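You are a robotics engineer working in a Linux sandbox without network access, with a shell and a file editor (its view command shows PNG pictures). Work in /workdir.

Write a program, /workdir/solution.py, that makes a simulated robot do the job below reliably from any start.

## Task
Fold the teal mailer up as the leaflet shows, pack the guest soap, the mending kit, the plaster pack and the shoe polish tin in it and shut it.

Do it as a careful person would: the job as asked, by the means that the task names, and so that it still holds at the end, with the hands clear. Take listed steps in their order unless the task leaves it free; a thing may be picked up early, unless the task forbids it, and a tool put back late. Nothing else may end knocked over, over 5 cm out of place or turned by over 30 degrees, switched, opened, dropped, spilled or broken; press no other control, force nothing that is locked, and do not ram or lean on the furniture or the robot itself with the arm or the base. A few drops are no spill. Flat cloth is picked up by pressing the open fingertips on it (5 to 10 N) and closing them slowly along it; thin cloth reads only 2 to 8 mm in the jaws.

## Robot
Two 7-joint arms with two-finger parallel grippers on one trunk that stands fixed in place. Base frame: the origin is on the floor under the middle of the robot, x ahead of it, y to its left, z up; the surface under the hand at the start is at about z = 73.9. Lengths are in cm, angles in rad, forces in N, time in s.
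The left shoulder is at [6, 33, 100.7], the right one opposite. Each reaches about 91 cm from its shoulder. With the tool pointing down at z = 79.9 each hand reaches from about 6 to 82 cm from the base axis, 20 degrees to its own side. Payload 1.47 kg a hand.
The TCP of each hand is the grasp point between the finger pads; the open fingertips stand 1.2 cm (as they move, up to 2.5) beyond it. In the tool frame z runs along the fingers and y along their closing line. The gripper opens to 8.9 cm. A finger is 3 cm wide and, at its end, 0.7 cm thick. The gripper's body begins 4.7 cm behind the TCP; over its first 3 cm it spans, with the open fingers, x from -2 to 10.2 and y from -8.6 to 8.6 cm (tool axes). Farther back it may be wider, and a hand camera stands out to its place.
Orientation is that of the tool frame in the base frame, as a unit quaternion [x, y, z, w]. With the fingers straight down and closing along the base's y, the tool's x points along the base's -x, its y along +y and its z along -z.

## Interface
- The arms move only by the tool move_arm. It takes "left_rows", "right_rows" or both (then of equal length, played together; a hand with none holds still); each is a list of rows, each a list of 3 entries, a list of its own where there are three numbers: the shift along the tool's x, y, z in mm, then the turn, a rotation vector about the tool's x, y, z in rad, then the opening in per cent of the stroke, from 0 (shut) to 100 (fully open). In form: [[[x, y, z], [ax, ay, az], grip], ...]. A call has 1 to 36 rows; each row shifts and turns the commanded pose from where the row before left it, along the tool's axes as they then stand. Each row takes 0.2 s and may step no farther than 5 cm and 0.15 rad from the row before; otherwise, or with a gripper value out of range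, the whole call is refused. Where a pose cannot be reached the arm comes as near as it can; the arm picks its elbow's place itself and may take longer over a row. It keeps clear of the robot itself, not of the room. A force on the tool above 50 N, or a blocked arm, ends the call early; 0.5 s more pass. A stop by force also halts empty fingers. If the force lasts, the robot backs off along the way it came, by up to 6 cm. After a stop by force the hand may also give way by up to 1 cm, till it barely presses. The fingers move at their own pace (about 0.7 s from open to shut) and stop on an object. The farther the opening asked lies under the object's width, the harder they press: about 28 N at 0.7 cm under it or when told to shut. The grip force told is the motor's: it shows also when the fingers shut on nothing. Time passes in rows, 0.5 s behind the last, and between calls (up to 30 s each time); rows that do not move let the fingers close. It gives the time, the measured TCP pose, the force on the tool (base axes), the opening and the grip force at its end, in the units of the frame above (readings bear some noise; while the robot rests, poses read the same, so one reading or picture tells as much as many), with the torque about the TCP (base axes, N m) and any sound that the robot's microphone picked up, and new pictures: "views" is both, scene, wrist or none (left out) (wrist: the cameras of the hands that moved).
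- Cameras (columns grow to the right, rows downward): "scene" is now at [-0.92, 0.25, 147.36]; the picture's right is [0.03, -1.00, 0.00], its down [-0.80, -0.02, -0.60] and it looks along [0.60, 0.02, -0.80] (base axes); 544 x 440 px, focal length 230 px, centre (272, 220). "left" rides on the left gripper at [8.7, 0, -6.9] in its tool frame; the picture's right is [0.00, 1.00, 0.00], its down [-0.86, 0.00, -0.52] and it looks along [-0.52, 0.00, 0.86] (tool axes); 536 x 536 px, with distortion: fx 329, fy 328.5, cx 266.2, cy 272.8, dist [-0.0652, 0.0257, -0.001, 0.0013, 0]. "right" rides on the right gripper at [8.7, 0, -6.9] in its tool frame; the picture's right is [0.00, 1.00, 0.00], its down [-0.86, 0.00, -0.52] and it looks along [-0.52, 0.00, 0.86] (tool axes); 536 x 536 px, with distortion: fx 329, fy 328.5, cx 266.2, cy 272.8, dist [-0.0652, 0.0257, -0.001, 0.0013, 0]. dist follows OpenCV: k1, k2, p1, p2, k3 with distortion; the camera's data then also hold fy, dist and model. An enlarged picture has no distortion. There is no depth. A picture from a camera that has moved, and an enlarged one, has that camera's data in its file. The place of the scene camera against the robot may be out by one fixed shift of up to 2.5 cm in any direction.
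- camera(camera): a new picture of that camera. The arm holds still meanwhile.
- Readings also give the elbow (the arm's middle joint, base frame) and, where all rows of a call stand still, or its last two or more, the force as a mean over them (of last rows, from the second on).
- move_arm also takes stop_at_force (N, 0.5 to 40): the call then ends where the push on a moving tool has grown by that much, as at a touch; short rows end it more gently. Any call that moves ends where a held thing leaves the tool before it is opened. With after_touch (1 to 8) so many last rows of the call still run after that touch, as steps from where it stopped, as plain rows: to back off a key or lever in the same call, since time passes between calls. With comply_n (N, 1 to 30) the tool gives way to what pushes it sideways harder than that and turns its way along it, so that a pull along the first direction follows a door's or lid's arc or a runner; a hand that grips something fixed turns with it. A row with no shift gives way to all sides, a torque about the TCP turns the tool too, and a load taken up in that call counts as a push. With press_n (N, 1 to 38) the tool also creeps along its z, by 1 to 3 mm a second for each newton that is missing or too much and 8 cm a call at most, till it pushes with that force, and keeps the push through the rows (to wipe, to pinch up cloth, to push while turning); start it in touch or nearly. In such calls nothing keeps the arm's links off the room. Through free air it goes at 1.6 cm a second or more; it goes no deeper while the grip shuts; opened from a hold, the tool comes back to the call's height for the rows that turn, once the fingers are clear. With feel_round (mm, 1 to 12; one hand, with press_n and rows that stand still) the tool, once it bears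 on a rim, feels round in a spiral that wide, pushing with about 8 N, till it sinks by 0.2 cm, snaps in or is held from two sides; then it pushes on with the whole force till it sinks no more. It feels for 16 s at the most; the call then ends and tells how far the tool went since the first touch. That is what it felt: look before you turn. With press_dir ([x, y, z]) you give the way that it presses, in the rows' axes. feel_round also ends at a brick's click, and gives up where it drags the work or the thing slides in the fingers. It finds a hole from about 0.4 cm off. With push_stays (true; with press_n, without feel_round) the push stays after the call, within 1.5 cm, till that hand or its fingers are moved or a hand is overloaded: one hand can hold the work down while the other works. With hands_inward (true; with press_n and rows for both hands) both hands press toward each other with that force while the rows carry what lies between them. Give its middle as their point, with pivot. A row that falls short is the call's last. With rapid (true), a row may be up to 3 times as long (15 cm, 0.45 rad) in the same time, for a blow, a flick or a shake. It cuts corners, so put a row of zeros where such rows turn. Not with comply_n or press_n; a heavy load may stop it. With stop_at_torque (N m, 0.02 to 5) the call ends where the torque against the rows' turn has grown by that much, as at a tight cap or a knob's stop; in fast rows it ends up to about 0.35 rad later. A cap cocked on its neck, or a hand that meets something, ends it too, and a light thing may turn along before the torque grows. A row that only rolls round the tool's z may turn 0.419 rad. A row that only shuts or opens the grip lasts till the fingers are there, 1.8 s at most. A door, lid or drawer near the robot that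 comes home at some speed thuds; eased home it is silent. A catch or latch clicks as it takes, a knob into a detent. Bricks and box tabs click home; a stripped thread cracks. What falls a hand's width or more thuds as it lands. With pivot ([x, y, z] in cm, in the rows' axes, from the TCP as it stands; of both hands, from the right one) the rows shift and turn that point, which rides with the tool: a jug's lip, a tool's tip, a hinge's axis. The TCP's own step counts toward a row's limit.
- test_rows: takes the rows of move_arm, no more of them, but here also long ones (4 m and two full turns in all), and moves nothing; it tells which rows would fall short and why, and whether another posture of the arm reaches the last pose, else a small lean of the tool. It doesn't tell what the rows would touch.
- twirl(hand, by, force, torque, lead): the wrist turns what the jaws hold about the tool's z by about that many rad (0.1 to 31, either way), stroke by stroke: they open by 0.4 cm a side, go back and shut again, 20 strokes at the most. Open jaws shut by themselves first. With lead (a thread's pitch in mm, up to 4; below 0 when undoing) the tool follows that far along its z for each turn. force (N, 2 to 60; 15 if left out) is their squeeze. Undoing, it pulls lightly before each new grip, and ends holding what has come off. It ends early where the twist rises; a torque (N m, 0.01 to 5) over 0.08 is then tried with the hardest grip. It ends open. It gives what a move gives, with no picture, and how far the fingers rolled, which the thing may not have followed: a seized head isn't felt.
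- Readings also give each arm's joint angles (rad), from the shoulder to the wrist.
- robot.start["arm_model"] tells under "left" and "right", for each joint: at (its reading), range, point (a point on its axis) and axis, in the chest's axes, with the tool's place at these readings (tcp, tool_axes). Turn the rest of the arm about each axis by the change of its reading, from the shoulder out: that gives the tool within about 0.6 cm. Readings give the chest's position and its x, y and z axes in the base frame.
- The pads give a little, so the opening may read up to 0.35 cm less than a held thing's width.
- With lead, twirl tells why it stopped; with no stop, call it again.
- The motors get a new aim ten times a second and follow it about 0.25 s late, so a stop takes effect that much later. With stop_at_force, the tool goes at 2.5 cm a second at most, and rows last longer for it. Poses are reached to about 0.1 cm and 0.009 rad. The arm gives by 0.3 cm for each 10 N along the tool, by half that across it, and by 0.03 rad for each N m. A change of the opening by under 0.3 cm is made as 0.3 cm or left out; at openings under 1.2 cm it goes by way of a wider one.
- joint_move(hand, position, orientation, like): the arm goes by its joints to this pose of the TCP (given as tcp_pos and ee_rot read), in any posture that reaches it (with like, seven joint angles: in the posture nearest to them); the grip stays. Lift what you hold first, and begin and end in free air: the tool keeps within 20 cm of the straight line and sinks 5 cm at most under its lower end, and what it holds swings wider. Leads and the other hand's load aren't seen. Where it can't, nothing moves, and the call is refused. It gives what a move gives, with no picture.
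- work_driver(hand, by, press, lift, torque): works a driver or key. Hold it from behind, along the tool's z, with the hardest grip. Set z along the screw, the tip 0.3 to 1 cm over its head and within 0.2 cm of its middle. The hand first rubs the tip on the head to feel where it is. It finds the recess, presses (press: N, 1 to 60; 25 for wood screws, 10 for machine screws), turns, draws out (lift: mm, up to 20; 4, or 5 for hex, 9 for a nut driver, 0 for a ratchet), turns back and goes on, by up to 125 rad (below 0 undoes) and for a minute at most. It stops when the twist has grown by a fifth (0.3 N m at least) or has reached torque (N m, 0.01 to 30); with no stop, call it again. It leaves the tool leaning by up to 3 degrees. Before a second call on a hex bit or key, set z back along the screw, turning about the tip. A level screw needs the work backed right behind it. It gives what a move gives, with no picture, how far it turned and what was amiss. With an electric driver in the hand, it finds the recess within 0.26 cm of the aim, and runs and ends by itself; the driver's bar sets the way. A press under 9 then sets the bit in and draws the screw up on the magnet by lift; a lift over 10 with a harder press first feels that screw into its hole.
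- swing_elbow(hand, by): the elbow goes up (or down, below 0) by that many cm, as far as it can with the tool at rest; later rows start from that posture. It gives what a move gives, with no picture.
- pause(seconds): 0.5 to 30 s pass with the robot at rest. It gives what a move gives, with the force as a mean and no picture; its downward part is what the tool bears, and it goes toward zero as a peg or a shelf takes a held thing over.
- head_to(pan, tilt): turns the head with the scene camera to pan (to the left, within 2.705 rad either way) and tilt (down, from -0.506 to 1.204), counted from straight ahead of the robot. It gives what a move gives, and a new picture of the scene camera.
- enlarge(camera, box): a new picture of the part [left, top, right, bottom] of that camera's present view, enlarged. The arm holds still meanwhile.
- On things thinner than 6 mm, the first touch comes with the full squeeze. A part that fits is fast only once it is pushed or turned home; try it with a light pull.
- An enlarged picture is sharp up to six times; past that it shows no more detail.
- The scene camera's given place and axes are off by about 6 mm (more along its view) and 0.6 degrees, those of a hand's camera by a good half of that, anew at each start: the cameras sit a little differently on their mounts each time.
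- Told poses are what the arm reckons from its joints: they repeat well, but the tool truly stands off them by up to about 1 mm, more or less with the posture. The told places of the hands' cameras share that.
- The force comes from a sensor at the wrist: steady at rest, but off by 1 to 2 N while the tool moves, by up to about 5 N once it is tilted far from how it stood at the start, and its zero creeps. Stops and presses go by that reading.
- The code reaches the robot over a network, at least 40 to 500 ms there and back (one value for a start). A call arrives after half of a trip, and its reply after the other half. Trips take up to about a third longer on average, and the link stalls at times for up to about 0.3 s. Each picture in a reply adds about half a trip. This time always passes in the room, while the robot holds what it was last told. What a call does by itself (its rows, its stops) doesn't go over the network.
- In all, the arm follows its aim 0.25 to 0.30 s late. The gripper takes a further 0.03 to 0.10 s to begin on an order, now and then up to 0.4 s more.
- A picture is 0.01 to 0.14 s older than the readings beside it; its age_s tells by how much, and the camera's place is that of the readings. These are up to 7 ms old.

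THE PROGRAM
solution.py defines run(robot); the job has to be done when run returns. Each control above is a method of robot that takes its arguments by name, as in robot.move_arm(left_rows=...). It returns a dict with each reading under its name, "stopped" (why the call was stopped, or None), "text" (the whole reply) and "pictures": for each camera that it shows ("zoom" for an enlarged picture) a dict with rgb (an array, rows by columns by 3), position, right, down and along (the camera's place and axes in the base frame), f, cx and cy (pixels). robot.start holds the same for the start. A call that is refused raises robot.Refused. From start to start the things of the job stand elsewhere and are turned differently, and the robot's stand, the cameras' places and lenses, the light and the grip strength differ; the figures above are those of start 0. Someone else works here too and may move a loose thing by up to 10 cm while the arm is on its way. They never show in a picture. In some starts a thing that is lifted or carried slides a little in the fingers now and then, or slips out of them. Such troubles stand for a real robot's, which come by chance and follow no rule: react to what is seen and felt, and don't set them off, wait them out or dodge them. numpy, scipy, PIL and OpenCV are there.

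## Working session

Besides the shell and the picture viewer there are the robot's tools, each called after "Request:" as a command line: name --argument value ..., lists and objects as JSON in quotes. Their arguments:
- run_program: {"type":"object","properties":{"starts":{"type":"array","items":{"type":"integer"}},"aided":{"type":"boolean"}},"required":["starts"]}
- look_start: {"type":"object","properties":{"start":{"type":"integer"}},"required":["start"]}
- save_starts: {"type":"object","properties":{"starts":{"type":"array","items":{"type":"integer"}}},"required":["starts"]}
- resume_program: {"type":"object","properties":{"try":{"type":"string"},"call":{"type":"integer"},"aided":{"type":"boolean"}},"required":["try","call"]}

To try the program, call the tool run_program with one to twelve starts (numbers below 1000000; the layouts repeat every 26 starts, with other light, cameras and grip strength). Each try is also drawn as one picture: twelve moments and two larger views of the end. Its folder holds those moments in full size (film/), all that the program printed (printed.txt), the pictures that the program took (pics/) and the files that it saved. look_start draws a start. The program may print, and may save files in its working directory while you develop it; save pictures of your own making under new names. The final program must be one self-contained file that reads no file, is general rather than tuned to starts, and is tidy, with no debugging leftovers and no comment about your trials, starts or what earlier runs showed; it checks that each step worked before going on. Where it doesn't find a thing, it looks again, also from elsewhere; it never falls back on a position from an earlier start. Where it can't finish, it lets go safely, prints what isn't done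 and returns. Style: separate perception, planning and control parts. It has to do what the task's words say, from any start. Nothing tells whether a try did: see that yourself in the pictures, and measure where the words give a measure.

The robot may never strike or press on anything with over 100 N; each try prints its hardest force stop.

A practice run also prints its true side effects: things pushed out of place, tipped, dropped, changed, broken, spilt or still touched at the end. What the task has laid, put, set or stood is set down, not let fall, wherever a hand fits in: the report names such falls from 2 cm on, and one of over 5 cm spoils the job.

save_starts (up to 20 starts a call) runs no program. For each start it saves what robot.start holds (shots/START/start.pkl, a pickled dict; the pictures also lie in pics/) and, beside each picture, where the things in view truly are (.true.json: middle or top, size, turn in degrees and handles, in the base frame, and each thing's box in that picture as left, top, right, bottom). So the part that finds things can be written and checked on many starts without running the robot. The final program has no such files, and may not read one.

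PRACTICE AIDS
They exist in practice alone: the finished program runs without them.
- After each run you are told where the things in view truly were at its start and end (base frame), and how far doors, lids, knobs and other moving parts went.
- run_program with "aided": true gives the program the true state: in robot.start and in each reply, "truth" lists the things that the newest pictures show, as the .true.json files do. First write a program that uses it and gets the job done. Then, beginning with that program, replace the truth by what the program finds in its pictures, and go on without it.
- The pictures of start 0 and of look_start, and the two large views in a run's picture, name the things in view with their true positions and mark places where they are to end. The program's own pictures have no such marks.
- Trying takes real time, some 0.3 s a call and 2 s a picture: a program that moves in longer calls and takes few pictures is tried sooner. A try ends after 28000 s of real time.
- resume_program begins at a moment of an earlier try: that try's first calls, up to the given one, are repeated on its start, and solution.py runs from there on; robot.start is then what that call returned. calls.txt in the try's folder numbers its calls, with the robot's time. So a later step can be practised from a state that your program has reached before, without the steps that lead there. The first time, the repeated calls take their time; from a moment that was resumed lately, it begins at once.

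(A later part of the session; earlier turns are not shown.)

```bash
cd /workdir; cat > /tmp/a.py <<'E'
import json,pickle,numpy as np,cv2
ims=[]
for s in range(26):
    T={}
    for c in ['scene','left','right']:
        for t in json.load(open(f'shots/{s}/pics/000_{c}.true.json'))['things']: T[t['name']]=t
    d=pickle.load(open(f'shots/{s}/start.pkl','rb'))
    print(s,d['left_tcp_pos'],d['right_tcp_pos'],d['head pan, tilt'],d['chest position'], d['left_ee_rot'],d['right_ee_rot'])
    for n,t in T.items():
        if 'size' in t and 'centre' in t: print('    ',n,t['centre'],t['size'],t['yaw'],t['foot_top_z'])
    if s==0: names=set(T)
    print('   extra',set(T)-names, 'missing', names-set(T))
    ims.append(d['pictures']['scene']['rgb'][60:300,100:460])
for k in range(3):
    sub=ims[k*9:k*9+9]
    while len(sub)<9: sub.append(sub[0]*0)
    im=np.vstack([np.hstack(sub[i*3:i*3+3]) for i in range(3)])
    cv2.imwrite(f'/tmp/m{k}.png',cv2.resize(im,None,fx=1.6,fy=1.6,interpolation=cv2.INTER_CUBIC)[...,::-1])
E
python3 /tmp/a.py
```

```text
0 [46.57, 26.07, 98.82] [37.37, -11.69, 107.81] [0.026, 0.925] [-0.01, 0.01, 100.68] [0.0, 1.0, -0.002, 0.001] [0.0, 1.0, 0.0, 0.0]
     teal mailer [50.1, 3.7, 74.0] [19.1, 10.8, 0.3] -86.0 [73.9, 74.2]
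     guest soap [52.0, 36.0, 74.8] [5.6, 3.8, 1.8] 112.0 [73.9, 75.7]
     mending kit [61.9, 24.0, 74.7] [6.2, 4.0, 1.7] 136.0 [73.9, 75.6]
     plaster pack [44.0, -29.6, 74.7] [6.4, 3.6, 1.7] -74.0 [73.9, 75.6]
     shoe polish tin [64.4, -31.6, 74.7] [4.8, 4.8, 1.7] -98.0 [73.9, 75.6]
   extra set() missing set()
1 [45.42, 18.39, 98.77] [41.11, -21.27, 105.22] [0.061, 0.841] [-0.01, 0.01, 100.69] [0.0, 1.0, 0.0, 0.0] [0.001, 1.0, 0.0, 0.0]
     teal mailer [59.8, 0.6, 74.0] [19.1, 10.8, 0.3] -113.0 [73.9, 74.2]
     guest soap [62.6, 37.7, 74.8] [5.6, 3.8, 1.8] -55.0 [73.9, 75.7]
     mending kit [82.1, 18.9, 74.7] [6.2, 4.0, 1.7] 149.0 [73.9, 75.6]
     plaster pack [67.3, -32.3, 74.7] [6.4, 3.6, 1.7] -25.0 [73.9, 75.6]
     shoe polish tin [51.6, -26.3, 74.7] [4.8, 4.8, 1.7] 16.0 [73.9, 75.6]
   extra {'teal mailer right inner wall', 'teal mailer right outer wall'} missing {'teal mailer left lid wing', 'teal mailer back wall'}
2 [43.79, 15.02, 105.25] [43.11, -16.75, 99.6] [-0.035, 0.826] [-0.01, -0.01, 100.68] [0.0, 1.0, 0.0, 0.0] [-0.001, 1.0, 0.0, -0.001]
     teal mailer [66.5, -2.9, 74.4] [19.1, 10.8, 0.3] 99.0 [74.2, 74.5]
     guest soap [72.9, 18.5, 75.1] [5.6, 3.8, 1.8] 80.0 [74.2, 76.0]
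     mending kit [72.7, 34.7, 75.1] [6.2, 4.0, 1.7] -115.0 [74.2, 75.9]
     plaster pack [64.3, -33.1, 75.1] [6.4, 3.6, 1.7] -171.0 [74.2, 75.9]
     shoe polish tin [60.4, -40.6, 75.1] [4.8, 4.8, 1.7] -49.0 [74.2, 75.9]
   extra {'teal mailer right inner wall', 'teal mailer lid', 'teal mailer right back ear', 'teal mailer right lid wing', 'teal mailer tuck flap'} missing {'teal mailer front wall', 'teal mailer right wall top', 'teal mailer left inner wall', 'teal mailer right front ear', 'teal mailer left front ear'}
3 [44.46, 12.84, 104.3] [44.84, -29.03, 98.11] [-0.129, 0.719] [0.01, 0.01, 100.68] [0.0, 1.0, 0.0, 0.0] [-0.001, 1.0, 0.0, 0.001]
     teal mailer [55.9, -7.3, 74.2] [19.1, 10.8, 0.3] -88.0 [74.1, 74.4]
     guest soap [53.7, 21.1, 75.0] [5.6, 3.8, 1.8] -120.0 [74.1, 75.9]
     mending kit [80.1, 25.5, 74.9] [6.2, 4.0, 1.7] 43.0 [74.1, 75.8]
     plaster pack [51.2, -49.0, 74.9] [6.4, 3.6, 1.7] 21.0 [74.1, 75.8]
     shoe polish tin [60.1, -41.2, 74.9] [4.8, 4.8, 1.7] -43.0 [74.1, 75.8]
   extra {'teal mailer right inner wall', 'teal mailer right back ear', 'teal mailer right outer wall'} missing {'teal mailer left back ear', 'teal mailer left lid wing', 'teal mailer back wall'}
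4 [47.61, 24.24, 101.59] [45.23, -9.8, 103.91] [0.188, 0.859] [-0.0, 0.0, 100.71] [-0.001, 1.0, 0.001, -0.001] [-0.001, 1.0, 0.0, 0.0]
     teal mailer [59.0, 8.1, 73.2] [19.1, 10.8, 0.3] 140.0 [73.0, 73.3]
     guest soap [52.4, 38.3, 73.9] [5.6, 3.8, 1.8] -27.0 [73.0, 74.8]
     mending kit [75.1, 42.7, 73.9] [6.2, 4.0, 1.7] -140.0 [73.0, 74.7]
     plaster pack [65.7, -15.0, 73.9] [6.4, 3.6, 1.7] 115.0 [73.0, 74.7]
     shoe polish tin [57.9, -20.7, 73.9] [4.8, 4.8, 1.7] 37.0 [73.0, 74.7]
   extra {'teal mailer right inner wall', 'teal mailer lid', 'teal mailer right back ear', 'teal mailer tuck flap', 'teal mailer right lid wing', 'teal mailer right outer wall'} missing {'teal mailer front wall', 'teal mailer left wall top', 'teal mailer left inner wall', 'teal mailer left back ear', 'teal mailer left outer wall', 'teal mailer left front ear'}
5 [46.69, 25.92, 99.08] [49.3, -22.18, 99.09] [0.061, 1.026] [-0.02, 0.0, 100.67] [0.0, 1.0, 0.0, 0.0] [0.0, 1.0, 0.0, 0.001]
     teal mailer [49.5, 0.8, 74.7] [19.1, 10.8, 0.3] -83.0 [74.5, 74.8]
     guest soap [49.1, 38.0, 75.4] [5.6, 3.8, 1.8] -96.0 [74.5, 76.3]
     mending kit [61.7, 39.1, 75.4] [6.2, 4.0, 1.7] -28.0 [74.5, 76.2]
     plaster pack [46.4, -35.4, 75.4] [6.4, 3.6, 1.7] 122.0 [74.5, 76.2]
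     shoe polish tin [41.4, -20.6, 75.4] [4.8, 4.8, 1.7] -130.0 [74.5, 76.2]
   extra {'teal mailer right inner wall', 'teal mailer right back ear', 'teal mailer right outer wall'} missing {'teal mailer left lid wing', 'teal mailer front wall', 'teal mailer back wall'}
6 [46.87, 16.57, 97.74] [60.78, -25.54, 97.83] [-0.038, 1.004] [-0.0, -0.0, 100.7] [-0.001, 1.0, 0.0, 0.0] [-0.001, 1.0, 0.0, 0.0]
     teal mailer [51.9, 0.7, 74.4] [19.1, 10.8, 0.3] -72.0 [74.2, 74.5]
     guest soap [56.6, 22.8, 75.1] [5.6, 3.8, 1.8] 40.0 [74.2, 76.0]
     mending kit [69.3, 23.6, 75.1] [6.2, 4.0, 1.7] -103.0 [74.2, 75.9]
     plaster pack [66.1, -36.9, 75.1] [6.4, 3.6, 1.7] 150.0 [74.2, 75.9]
     shoe polish tin [70.8, -12.0, 75.1] [4.8, 4.8, 1.7] -112.0 [74.2, 75.9]
   extra {'teal mailer right inner wall', 'teal mailer right back ear', 'teal mailer right outer wall'} missing {'teal mailer front wall', 'teal mailer back wall', 'teal mailer right front ear'}
7 [38.51, 7.0, 105.55] [50.5, -35.71, 98.35] [-0.29, 0.787] [-0.0, -0.0, 100.7] [0.0, 1.0, 0.0, -0.001] [0.001, 1.0, 0.0, 0.0]
     teal mailer [50.7, -9.6, 73.5] [19.1, 10.8, 0.3] -90.0 [73.4, 73.7]
     guest soap [47.6, 25.0, 74.3] [5.6, 3.8, 1.8] 42.0 [73.4, 75.2]
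     mending kit [58.0, 16.9, 74.2] [6.2, 4.0, 1.7] 170.0 [73.4, 75.1]
     plaster pack [48.4, -39.7, 74.2] [6.4, 3.6, 1.7] -169.0 [73.4, 75.1]
     shoe polish tin [61.1, -34.3, 74.2] [4.8, 4.8, 1.7] 23.0 [73.4, 75.1]
   extra {'teal mailer right inner wall', 'teal mailer right back ear', 'teal mailer right outer wall', 'teal mailer right lid wing'} missing {'teal mailer left back ear', 'teal mailer left lid wing', 'teal mailer front wall', 'teal mailer back wall'}
8 [43.75, 39.83, 106.2] [44.94, -11.05, 102.85] [0.192, 0.908] [0.0, -0.0, 100.7] [0.0, 1.0, 0.0, 0.0] [0.0, 1.0, 0.0, 0.0]
     teal mailer [43.3, 10.9, 74.3] [19.1, 10.8, 0.3] -81.0 [74.2, 74.5]
     guest soap [56.5, 38.1, 75.1] [5.6, 3.8, 1.8] 114.0 [74.2, 76.0]
     mending kit [64.5, 49.6, 75.0] [6.2, 4.0, 1.7] 153.0 [74.2, 75.9]
     plaster pack [57.8, -6.2, 75.0] [6.4, 3.6, 1.7] -96.0 [74.2, 75.9]
     shoe polish tin [52.4, -21.8, 75.0] [4.8, 4.8, 1.7] 168.0 [74.2, 75.9]
   extra {'teal mailer right inner wall', 'teal mailer right back ear', 'teal mailer right outer wall', 'teal mailer right lid wing'} missing {'teal mailer left lid wing', 'teal mailer front wall', 'teal mailer back wall', 'teal mailer left front ear'}
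9 [45.84, -6.62, 98.34] [39.53, -50.42, 104.78] [-0.564, 0.876] [-0.0, -0.01, 100.71] [0.0, 1.0, 0.001, 0.0] [0.0, 1.0, 0.0, 0.0]
     teal mailer [44.7, -31.4, 74.6] [19.1, 10.8, 0.3] -111.0 [74.5, 74.8]
     guest soap [60.3, -8.4, 75.4] [5.6, 3.8, 1.8] 147.0 [74.5, 76.3]
     mending kit [82.6, -22.5, 75.3] [6.2, 4.0, 1.7] 73.0 [74.5, 76.2]
     plaster pack [38.5, -61.3, 75.3] [6.4, 3.6, 1.7] -61.0 [74.5, 76.2]
     shoe polish tin [29.1, -54.3, 75.3] [4.8, 4.8, 1.7] 123.0 [74.5, 76.2]
   extra {'teal mailer right inner wall', 'teal mailer right back ear', 'teal mailer right outer wall'} missing {'teal mailer left lid wing', 'teal mailer front wall', 'teal mailer back wall'}
10 [45.59, 8.16, 105.09] [51.52, -33.82, 100.94] [-0.061, 0.74] [0.02, 0.01, 100.7] [0.0, 1.0, 0.0, 0.0] [-0.001, 1.0, 0.0, 0.0]
     teal mailer [49.5, -8.6, 74.8] [19.1, 10.8, 0.3] -107.0 [74.7, 75.0]
     guest soap [57.7, 30.6, 75.6] [5.6, 3.8, 1.8] 98.0 [74.7, 76.5]
     mending kit [71.8, 25.8, 75.5] [6.2, 4.0, 1.7] -139.0 [74.7, 76.4]
     plaster pack [45.6, -37.4, 75.5] [6.4, 3.6, 1.7] -53.0 [74.7, 76.4]
     shoe polish tin [54.2, -45.2, 75.5] [4.8, 4.8, 1.7] 38.0 [74.7, 76.4]
   extra {'teal mailer right inner wall', 'teal mailer right back ear', 'teal mailer right outer wall', 'teal mailer right lid wing'} missing {'teal mailer left back ear', 'teal mailer left lid wing', 'teal mailer back wall', 'teal mailer right front ear'}
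11 [41.05, 21.59, 104.02] [55.54, -8.65, 100.49] [0.159, 0.836] [0.0, 0.01, 100.7] [0.0, 1.0, 0.0, 0.001] [0.001, 1.0, 0.0, 0.0]
     teal mailer [60.4, 8.3, 73.4] [19.1, 10.8, 0.3] -120.0 [73.2, 73.5]
     guest soap [52.2, 49.3, 74.1] [5.6, 3.8, 1.8] -129.0 [73.2, 75.0]
     mending kit [60.4, 33.0, 74.1] [6.2, 4.0, 1.7] 52.0 [73.2, 74.9]
     plaster pack [87.5, -14.4, 74.1] [6.4, 3.6, 1.7] -168.0 [73.2, 74.9]
     shoe polish tin [64.2, -23.4, 74.1] [4.8, 4.8, 1.7] -155.0 [73.2, 74.9]
   extra {'teal mailer right inner wall', 'teal mailer lid', 'teal mailer right back ear', 'teal mailer right lid wing', 'teal mailer right outer wall'} missing {'teal mailer left wall top', 'teal mailer left inner wall', 'teal mailer left back ear', 'teal mailer left lid wing', 'teal mailer left outer wall'}
12 [47.24, 24.85, 101.7] [34.98, -60.65, 104.39] [0.063, 0.632] [-0.02, 0.01, 100.72] [-0.001, 1.0, -0.001, 0.001] [0.0, 1.0, 0.0, 0.0]
     teal mailer [58.1, 2.8, 74.3] [19.1, 10.8, 0.3] -101.0 [74.1, 74.4]
     guest soap [50.7, 27.0, 75.0] [5.6, 3.8, 1.8] -25.0 [74.1, 75.9]
     mending kit [63.1, 29.6, 75.0] [6.2, 4.0, 1.7] 6.0 [74.1, 75.8]
     plaster pack [75.3, -42.8, 75.0] [6.4, 3.6, 1.7] -57.0 [74.1, 75.8]
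     shoe polish tin [71.5, -27.2, 75.0] [4.8, 4.8, 1.7] 129.0 [74.1, 75.8]
   extra {'teal mailer right outer wall'} missing {'teal mailer right wall top'}
13 [43.01, 17.12, 106.89] [39.82, -23.51, 105.97] [-0.103, 0.89] [-0.0, -0.01, 100.7] [0.0, 1.0, 0.0, 0.0] [0.0, 1.0, 0.0, 0.0]
     teal mailer [58.5, -2.8, 73.8] [19.1, 10.8, 0.3] -162.0 [73.7, 74.0]
     guest soap [55.2, 23.9, 74.6] [5.6, 3.8, 1.8] -80.0 [73.7, 75.5]
     mending kit [67.5, 30.7, 74.5] [6.2, 4.0, 1.7] -82.0 [73.7, 75.4]
     plaster pack [57.1, -49.4, 74.5] [6.4, 3.6, 1.7] -121.0 [73.7, 75.4]
     shoe polish tin [45.2, -34.6, 74.5] [4.8, 4.8, 1.7] 43.0 [73.7, 75.4]
   extra {'teal mailer right inner wall', 'teal mailer lid', 'teal mailer right back ear', 'teal mailer right lid wing', 'teal mailer right outer wall'} missing {'teal mailer left wall top', 'teal mailer left inner wall', 'teal mailer left back ear', 'teal mailer left lid wing', 'teal mailer left outer wall'}
14 [37.79, 26.7, 108.48] [52.65, -7.86, 104.78] [0.124, 0.864] [0.0, 0.0, 100.71] [0.0, 1.0, 0.0, -0.001] [0.0, 1.0, 0.0, 0.0]
     teal mailer [54.3, 11.4, 74.5] [19.1, 10.8, 0.3] -110.0 [74.4, 74.7]
     guest soap [73.2, 31.2, 75.3] [5.6, 3.8, 1.8] 35.0 [74.4, 76.2]
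     mending kit [54.6, 44.6, 75.2] [6.2, 4.0, 1.7] 15.0 [74.4, 76.1]
     plaster pack [52.2, -26.8, 75.2] [6.4, 3.6, 1.7] 42.0 [74.4, 76.1]
     shoe polish tin [60.2, -14.2, 75.2] [4.8, 4.8, 1.7] -165.0 [74.4, 76.1]
   extra {'teal mailer right inner wall', 'teal mailer lid', 'teal mailer right back ear', 'teal mailer right lid wing', 'teal mailer right outer wall'} missing {'teal mailer left wall top', 'teal mailer left inner wall', 'teal mailer left back ear', 'teal mailer left lid wing', 'teal mailer left outer wall'}
15 [42.74, 17.78, 105.81] [45.3, -29.34, 101.02] [0.054, 0.845] [-0.0, -0.0, 100.71] [0.0, 1.0, 0.0, 0.0] [0.0, 1.0, 0.0, 0.0]
     teal mailer [55.6, -8.4, 73.7] [19.1, 10.8, 0.3] -112.0 [73.5, 73.8]
     guest soap [54.0, 42.5, 74.4] [5.6, 3.8, 1.8] 113.0 [73.5, 75.3]
     mending kit [63.3, 21.0, 74.4] [6.2, 4.0, 1.7] -107.0 [73.5, 75.2]
     plaster pack [76.0, -41.8, 74.4] [6.4, 3.6, 1.7] -41.0 [73.5, 75.2]
     shoe polish tin [81.6, -32.3, 74.4] [4.8, 4.8, 1.7] 69.0 [73.5, 75.2]
   extra {'teal mailer right inner wall', 'teal mailer right back ear', 'teal mailer right outer wall', 'teal mailer right lid wing'} missing {'teal mailer left back ear', 'teal mailer left lid wing', 'teal mailer left outer wall', 'teal mailer left wall top'}
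16 [42.3, 18.73, 100.76] [62.41, -21.29, 97.22] [0.003, 0.747] [-0.01, -0.01, 100.7] [0.0, 1.0, 0.0, 0.0] [0.0, 1.0, 0.0, 0.0]
     teal mailer [59.4, 0.3, 74.0] [19.1, 10.8, 0.3] -86.0 [73.9, 74.2]
     guest soap [55.0, 39.0, 74.8] [5.6, 3.8, 1.8] 125.0 [73.9, 75.7]
     mending kit [74.9, 21.3, 74.7] [6.2, 4.0, 1.7] 133.0 [73.9, 75.6]
     plaster pack [50.8, -31.6, 74.7] [6.4, 3.6, 1.7] 171.0 [73.9, 75.6]
     shoe polish tin [76.2, -18.4, 74.7] [4.8, 4.8, 1.7] 16.0 [73.9, 75.6]
   extra {'teal mailer right inner wall', 'teal mailer right back ear', 'teal mailer right outer wall', 'teal mailer right lid wing'} missing {'teal mailer left back ear', 'teal mailer left lid wing', 'teal mailer front wall', 'teal mailer back wall'}
17 [29.47, 65.45, 107.97] [45.87, -6.47, 99.97] [0.19, 0.777] [-0.01, 0.01, 100.69] [0.0, 1.0, 0.0, 0.0] [0.0, 1.0, 0.0, 0.0]
     teal mailer [54.8, 12.8, 74.0] [19.1, 10.8, 0.3] -74.0 [73.8, 74.1]
     guest soap [74.5, 49.1, 74.7] [5.6, 3.8, 1.8] -60.0 [73.8, 75.6]
     mending kit [76.8, 34.5, 74.7] [6.2, 4.0, 1.7] 6.0 [73.8, 75.5]
     plaster pack [56.7, -29.0, 74.7] [6.4, 3.6, 1.7] 56.0 [73.8, 75.5]
     shoe polish tin [70.9, -5.8, 74.7] [4.8, 4.8, 1.7] -158.0 [73.8, 75.5]
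   extra {'teal mailer right inner wall', 'teal mailer right back ear', 'teal mailer right outer wall', 'teal mailer right lid wing'} missing {'teal mailer left back ear', 'teal mailer left lid wing', 'teal mailer left wall top', 'teal mailer left inner wall'}
18 [37.75, 10.36, 106.68] [45.03, -24.82, 97.66] [0.016, 0.744] [0.01, -0.0, 100.7] [0.0, 1.0, 0.001, 0.001] [0.001, 1.0, 0.0, 0.0]
     teal mailer [54.2, -5.6, 73.3] [19.1, 10.8, 0.3] -116.0 [73.1, 73.4]
     guest soap [56.2, 36.0, 74.0] [5.6, 3.8, 1.8] 21.0 [73.1, 74.9]
     mending kit [78.5, 28.9, 74.0] [6.2, 4.0, 1.7] 5.0 [73.1, 74.8]
     plaster pack [51.1, -38.4, 74.0] [6.4, 3.6, 1.7] -60.0 [73.1, 74.8]
     shoe polish tin [41.1, -30.9, 74.0] [4.8, 4.8, 1.7] 72.0 [73.1, 74.8]
   extra {'teal mailer right inner wall', 'teal mailer lid', 'teal mailer right back ear', 'teal mailer right lid wing', 'teal mailer right outer wall'} missing {'teal mailer left wall top', 'teal mailer left inner wall', 'teal mailer left back ear', 'teal mailer left lid wing', 'teal mailer left outer wall'}
19 [42.16, 19.07, 107.34] [43.33, -16.22, 106.78] [0.075, 0.834] [-0.0, -0.0, 100.71] [0.0, 1.0, 0.0, 0.0] [0.0, 1.0, 0.0, 0.0]
     teal mailer [55.2, 1.6, 73.2] [19.1, 10.8, 0.3] -110.0 [73.1, 73.4]
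     guest soap [43.5, 32.1, 74.0] [5.6, 3.8, 1.8] -151.0 [73.1, 74.9]
     mending kit [57.3, 33.4, 73.9] [6.2, 4.0, 1.7] -10.0 [73.1, 74.8]
     plaster pack [80.4, -27.0, 73.9] [6.4, 3.6, 1.7] 58.0 [73.1, 74.8]
     shoe polish tin [49.8, -34.6, 73.9] [4.8, 4.8, 1.7] -72.0 [73.1, 74.8]
   extra {'teal mailer right inner wall', 'teal mailer right back ear', 'teal mailer right outer wall'} missing {'teal mailer left back ear', 'teal mailer left lid wing', 'teal mailer back wall'}
20 [41.93, 19.51, 107.32] [37.8, -10.37, 108.14] [0.143, 0.974] [0.01, 0.01, 100.69] [0.003, 1.0, 0.0, 0.0] [-0.001, 1.0, 0.0, 0.0]
     teal mailer [50.7, 6.5, 74.8] [19.1, 10.8, 0.3] -169.0 [74.7, 75.0]
     guest soap [44.1, 24.3, 75.6] [5.6, 3.8, 1.8] -40.0 [74.7, 76.5]
     mending kit [47.4, 44.3, 75.5] [6.2, 4.0, 1.7] -10.0 [74.7, 76.4]
     plaster pack [61.6, -27.1, 75.5] [6.4, 3.6, 1.7] 52.0 [74.7, 76.4]
     shoe polish tin [44.8, -28.8, 75.5] [4.8, 4.8, 1.7] 126.0 [74.7, 76.4]
   extra {'teal mailer right inner wall', 'teal mailer lid', 'teal mailer right back ear', 'teal mailer right lid wing', 'teal mailer right outer wall'} missing {'teal mailer left wall top', 'teal mailer left inner wall', 'teal mailer left back ear', 'teal mailer left lid wing', 'teal mailer left outer wall'}
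21 [37.05, 12.63, 107.47] [42.6, -32.18, 106.74] [-0.106, 0.918] [0.0, 0.0, 100.7] [0.0, 1.0, 0.0, 0.0] [0.0, 1.0, -0.001, 0.0]
     teal mailer [55.9, -9.3, 74.7] [19.1, 10.8, 0.3] 74.0 [74.5, 74.8]
     guest soap [62.8, 20.2, 75.4] [5.6, 3.8, 1.8] -110.0 [74.5, 76.3]
     mending kit [47.6, 23.9, 75.4] [6.2, 4.0, 1.7] 64.0 [74.5, 76.2]
     plaster pack [57.5, -35.8, 75.4] [6.4, 3.6, 1.7] -136.0 [74.5, 76.2]
     shoe polish tin [50.7, -44.5, 75.4] [4.8, 4.8, 1.7] 103.0 [74.5, 76.2]
   extra {'teal mailer lid', 'teal mailer right back ear', 'teal mailer tuck flap', 'teal mailer right lid wing'} missing {'teal mailer right wall top', 'teal mailer front wall', 'teal mailer back wall', 'teal mailer right front ear'}
22 [42.15, 19.22, 103.2] [42.38, -18.57, 104.97] [-0.047, 0.956] [0.0, 0.0, 100.69] [0.0, 1.0, 0.0, 0.0] [0.001, 1.0, 0.0, 0.0]
     teal mailer [51.4, 0.5, 74.2] [19.1, 10.8, 0.3] 15.0 [74.0, 74.3]
     guest soap [59.0, 29.3, 74.9] [5.6, 3.8, 1.8] 0.0 [74.0, 75.8]
     mending kit [45.4, 37.2, 74.9] [6.2, 4.0, 1.7] -91.0 [74.0, 75.7]
     plaster pack [53.0, -29.5, 74.9] [6.4, 3.6, 1.7] -152.0 [74.0, 75.7]
     shoe polish tin [43.6, -42.5, 74.9] [4.8, 4.8, 1.7] -144.0 [74.0, 75.7]
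   extra {'teal mailer lid', 'teal mailer tuck flap', 'teal mailer right lid wing'} missing {'teal mailer right front ear', 'teal mailer right wall top', 'teal mailer left inner wall'}
23 [44.27, 13.63, 98.77] [45.91, -18.92, 104.56] [-0.105, 0.902] [-0.01, -0.0, 100.7] [0.0, 1.0, 0.0, 0.0] [-0.001, 1.0, 0.002, -0.001]
     teal mailer [54.7, -4.7, 73.8] [19.1, 10.8, 0.3] -101.0 [73.6, 73.9]
     guest soap [51.5, 32.2, 74.5] [5.6, 3.8, 1.8] -75.0 [73.6, 75.4]
     mending kit [65.2, 21.2, 74.5] [6.2, 4.0, 1.7] -85.0 [73.6, 75.3]
     plaster pack [66.2, -27.6, 74.5] [6.4, 3.6, 1.7] -46.0 [73.6, 75.3]
     shoe polish tin [51.0, -34.5, 74.5] [4.8, 4.8, 1.7] 109.0 [73.6, 75.3]
   extra {'teal mailer right inner wall', 'teal mailer right outer wall'} missing {'teal mailer left lid wing', 'teal mailer back wall'}
24 [41.59, 20.36, 104.49] [43.06, -16.91, 104.84] [-0.079, 0.703] [0.02, -0.02, 100.69] [0.0, 1.0, 0.001, 0.0] [0.0, 1.0, 0.0, 0.0]
     teal mailer [62.5, 4.5, 74.3] [19.1, 10.8, 0.3] 74.0 [74.1, 74.4]
     guest soap [60.7, 40.1, 75.0] [5.6, 3.8, 1.8] -38.0 [74.1, 75.9]
     mending kit [50.5, 27.3, 75.0] [6.2, 4.0, 1.7] -7.0 [74.1, 75.8]
     plaster pack [59.2, -36.3, 75.0] [6.4, 3.6, 1.7] 29.0 [74.1, 75.8]
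     shoe polish tin [69.4, -35.5, 75.0] [4.8, 4.8, 1.7] 156.0 [74.1, 75.8]
   extra {'teal mailer lid', 'teal mailer right back ear', 'teal mailer tuck flap', 'teal mailer right lid wing'} missing {'teal mailer left front ear', 'teal mailer right wall top', 'teal mailer front wall', 'teal mailer right front ear'}
25 [42.3, 18.64, 107.56] [43.59, -15.7, 101.28] [-0.115, 0.993] [-0.02, -0.01, 100.7] [0.001, 1.0, 0.002, -0.001] [0.001, 1.0, 0.0, 0.001]
     teal mailer [45.7, 0.7, 74.6] [19.1, 10.8, 0.3] -73.0 [74.4, 74.7]
     guest soap [59.7, 34.0, 75.3] [5.6, 3.8, 1.8] -8.0 [74.4, 76.2]
     mending kit [41.3, 35.1, 75.3] [6.2, 4.0, 1.7] 144.0 [74.4, 76.1]
     plaster pack [60.8, -45.4, 75.3] [6.4, 3.6, 1.7] 101.0 [74.4, 76.1]
     shoe polish tin [63.7, -15.8, 75.3] [4.8, 4.8, 1.7] -57.0 [74.4, 76.1]
   extra {'teal mailer right inner wall', 'teal mailer right back ear', 'teal mailer right outer wall'} missing {'teal mailer left lid wing', 'teal mailer back wall', 'teal mailer left front ear'}
```

View /tmp/m0.png

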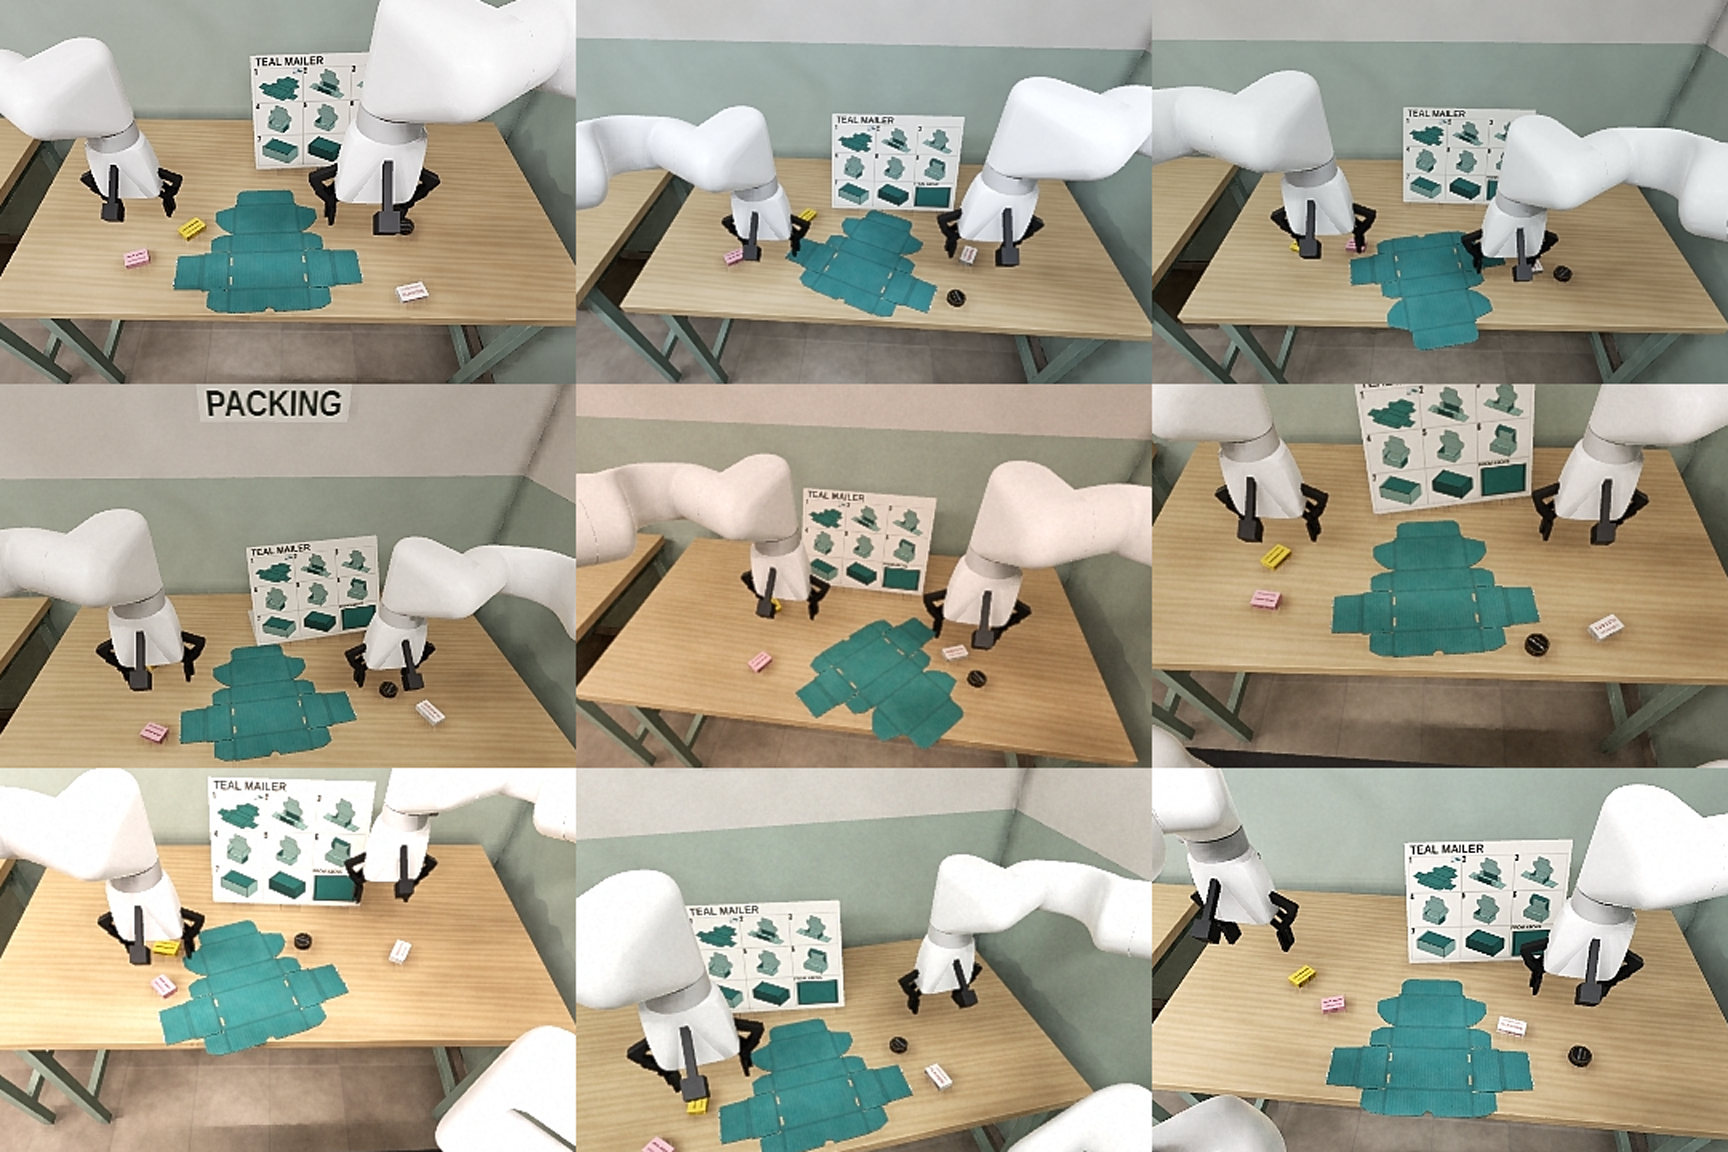

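View /tmp/m1.png

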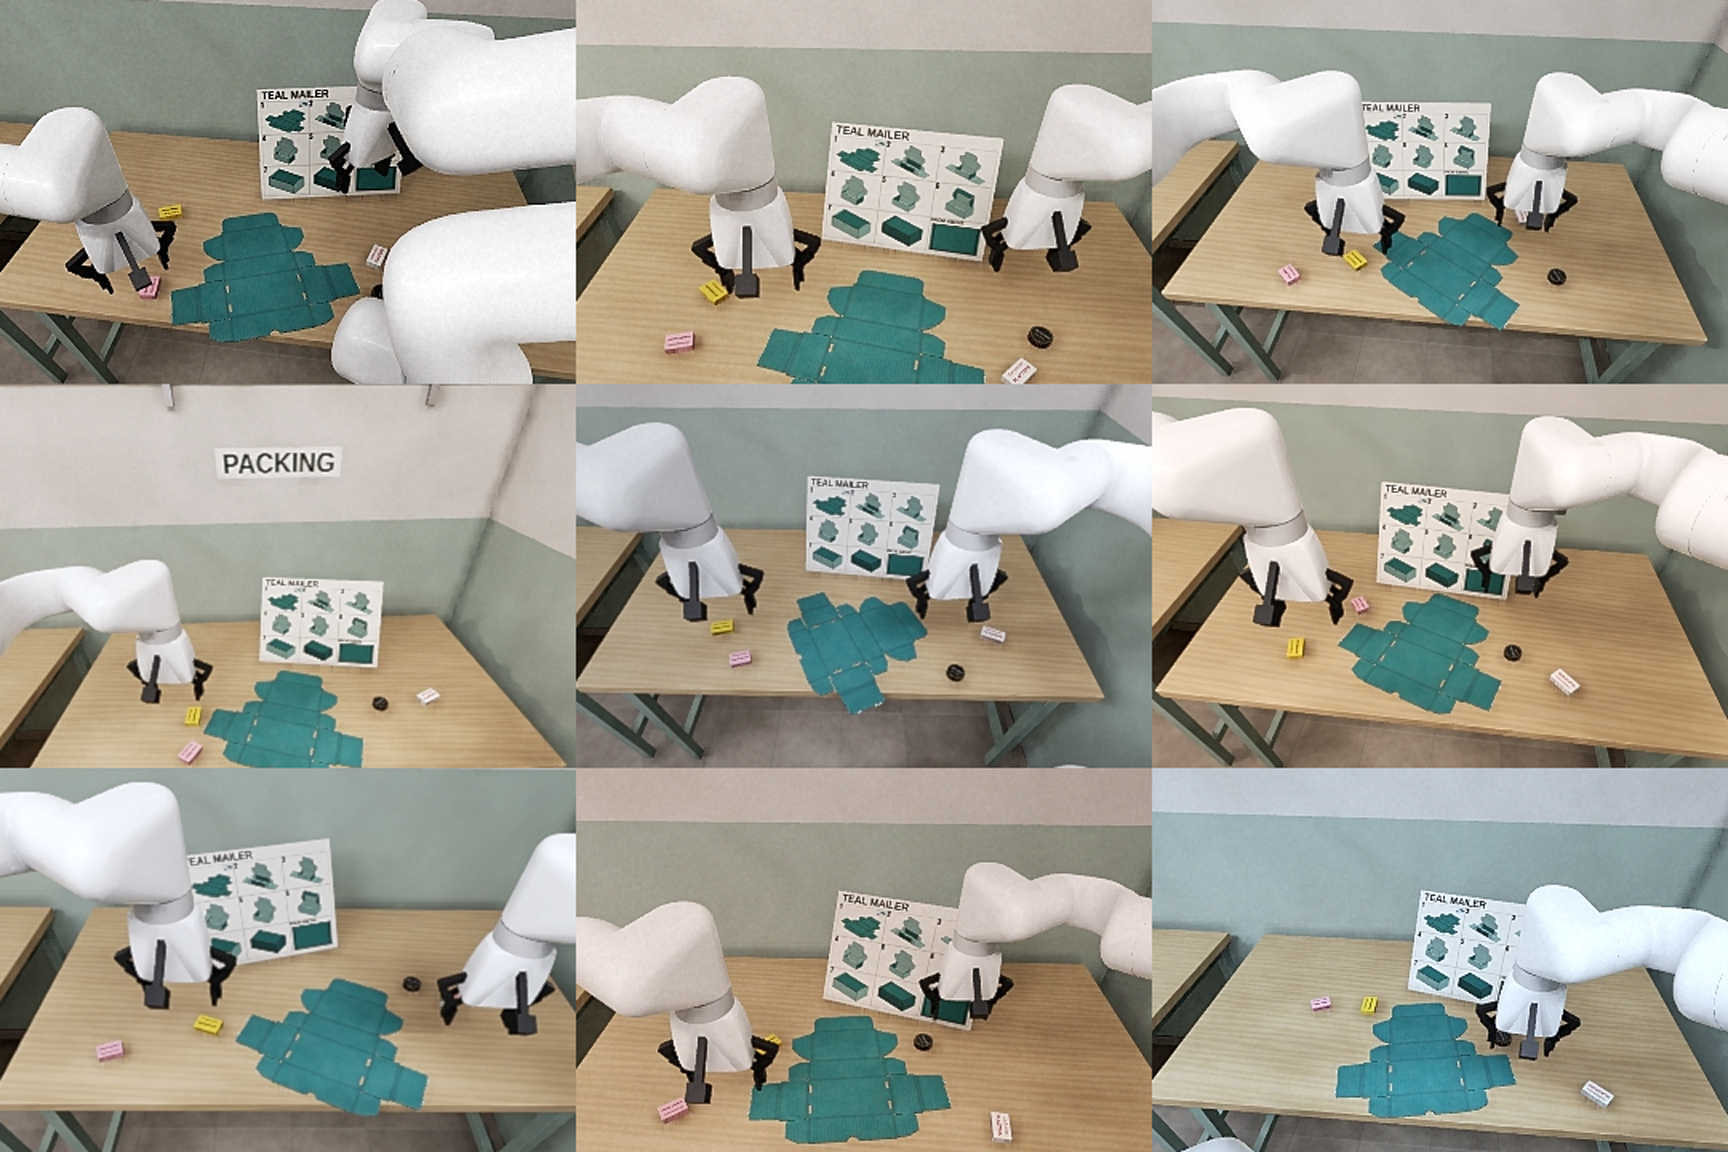

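View /tmp/m2.png

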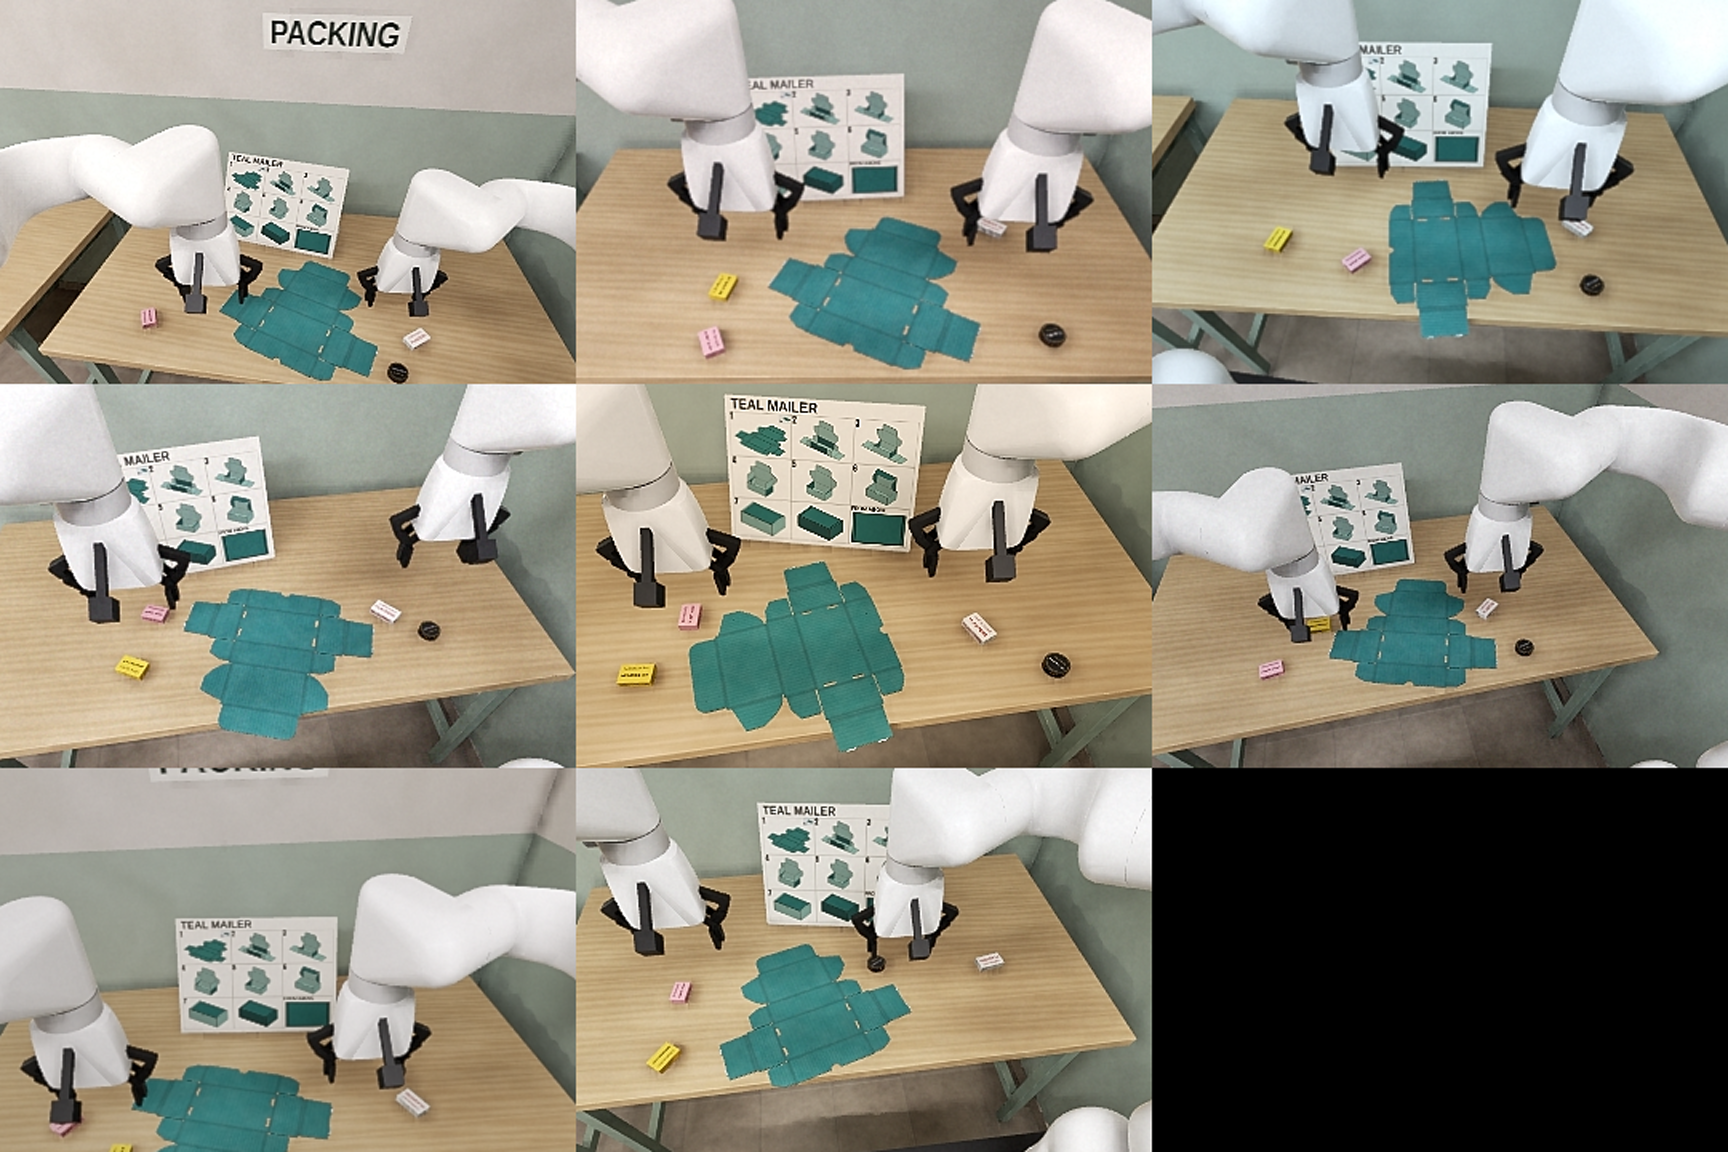

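```bash
mkdir -p /workdir/dev; cd /workdir; cat > dev/base0.py <<'E'
import numpy as np, cv2, json, pickle
from scipy.spatial.transform import Rotation as Rot, Slerp

DOWN = np.diag([-1.0, 1.0, -1.0])
def Rz(a): return Rot.from_euler('z', a, degrees=True).as_matrix()
def Ry(a): return Rot.from_euler('y', a, degrees=True).as_matrix()
def Rx(a): return Rot.from_euler('x', a, degrees=True).as_matrix()

class Bot:
    def __init__(s, robot):
        s.r = robot; s.last = robot.start
        s.p = {}; s.R = {}; s.g = {}
        for h in ('left', 'right'):
            s.sync(h); s.g[h] = min(100, s.last[h + '_gripper_width'] / 8.88 * 100)
    def sync(s, h):
        s.p[h] = np.array(s.last[h + '_tcp_pos'], float); s.R[h] = Rot.from_quat(s.last[h + '_ee_rot']).as_matrix()
    def go(s, step=4.0, astep=0.14, **kw):
        tg = {h: kw.pop(h) for h in ('left', 'right') if h in kw}
        n = 1
        for h, (p, R, g) in tg.items():
            n = max(n, int(np.ceil(np.linalg.norm(np.array(p) - s.p[h]) / step)), int(np.ceil(Rot.from_matrix(s.R[h].T @ R).magnitude() / astep)))
        rows = {}
        for h, (p, R, g) in tg.items():
            rv = Rot.from_matrix(s.R[h].T @ R).as_rotvec() / n; d = (np.array(p) - s.p[h]) / n; Rc = s.R[h]; rr = []
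            for i in range(n):
                rr.append([(Rc.T @ d * 10).tolist(), rv.tolist(), g]); Rc = Rc @ Rot.from_rotvec(rv).as_matrix()
            rows[h] = rr; s.p[h] = np.array(p, float); s.R[h] = R; s.g[h] = g
        for i in range(0, n, 36):
            s.last = s.r.move_arm(**{h + '_rows': r[i:i + 36] for h, r in rows.items()}, **kw)
            if s.last['stopped']:
                print('STOP', s.last['stopped'])
                for h in tg: s.sync(h)
                break
        return s.last
E
cat dev/base0.py > solution.py; cat >> solution.py <<'E'
def run(robot):
    b = Bot(robot)
    r = b.go(left=([40, 40, 105], DOWN, 100), right=([40, -40, 105], DOWN, 100), views='scene')
    print(r['text']); print(r.get('truth'))
    robot.enlarge(camera='scene', box=[250, 88, 360, 172])
    for box in ([254,100,296,130],[286,100,328,130],[316,100,358,130],[254,120,296,150],[286,120,328,150],[314,120,356,150],[254,140,296,170],[284,140,326,170],[312,140,354,170]):
        robot.enlarge(camera='scene', box=box)
    r = robot.enlarge(camera='scene', box=[200, 180, 340, 265])
    print(r['text']); print(r.get('truth'))
    # camera straight down over the blank
    R = DOWN @ Ry(31.2)
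    r = b.go(right=([58, 3.7, 100], R, 100), views='wrist'); print(r['text']); print(r.get('truth'))
    for box in ([0,0,268,268],[268,0,536,268],[0,200,268,468],[268,200,536,468]):
        r=robot.enlarge(camera='right', box=box); print([t['name'] for t in r['truth']])
    r = b.go(right=([72, -10, 98], DOWN @ Ry(-15), 100), views='wrist'); print(r['text'])
    robot.enlarge(camera='right', box=[100,100,436,436])
    r = b.go(right=([40, -40, 105], DOWN, 100))
E
```

```text
(no output)
```

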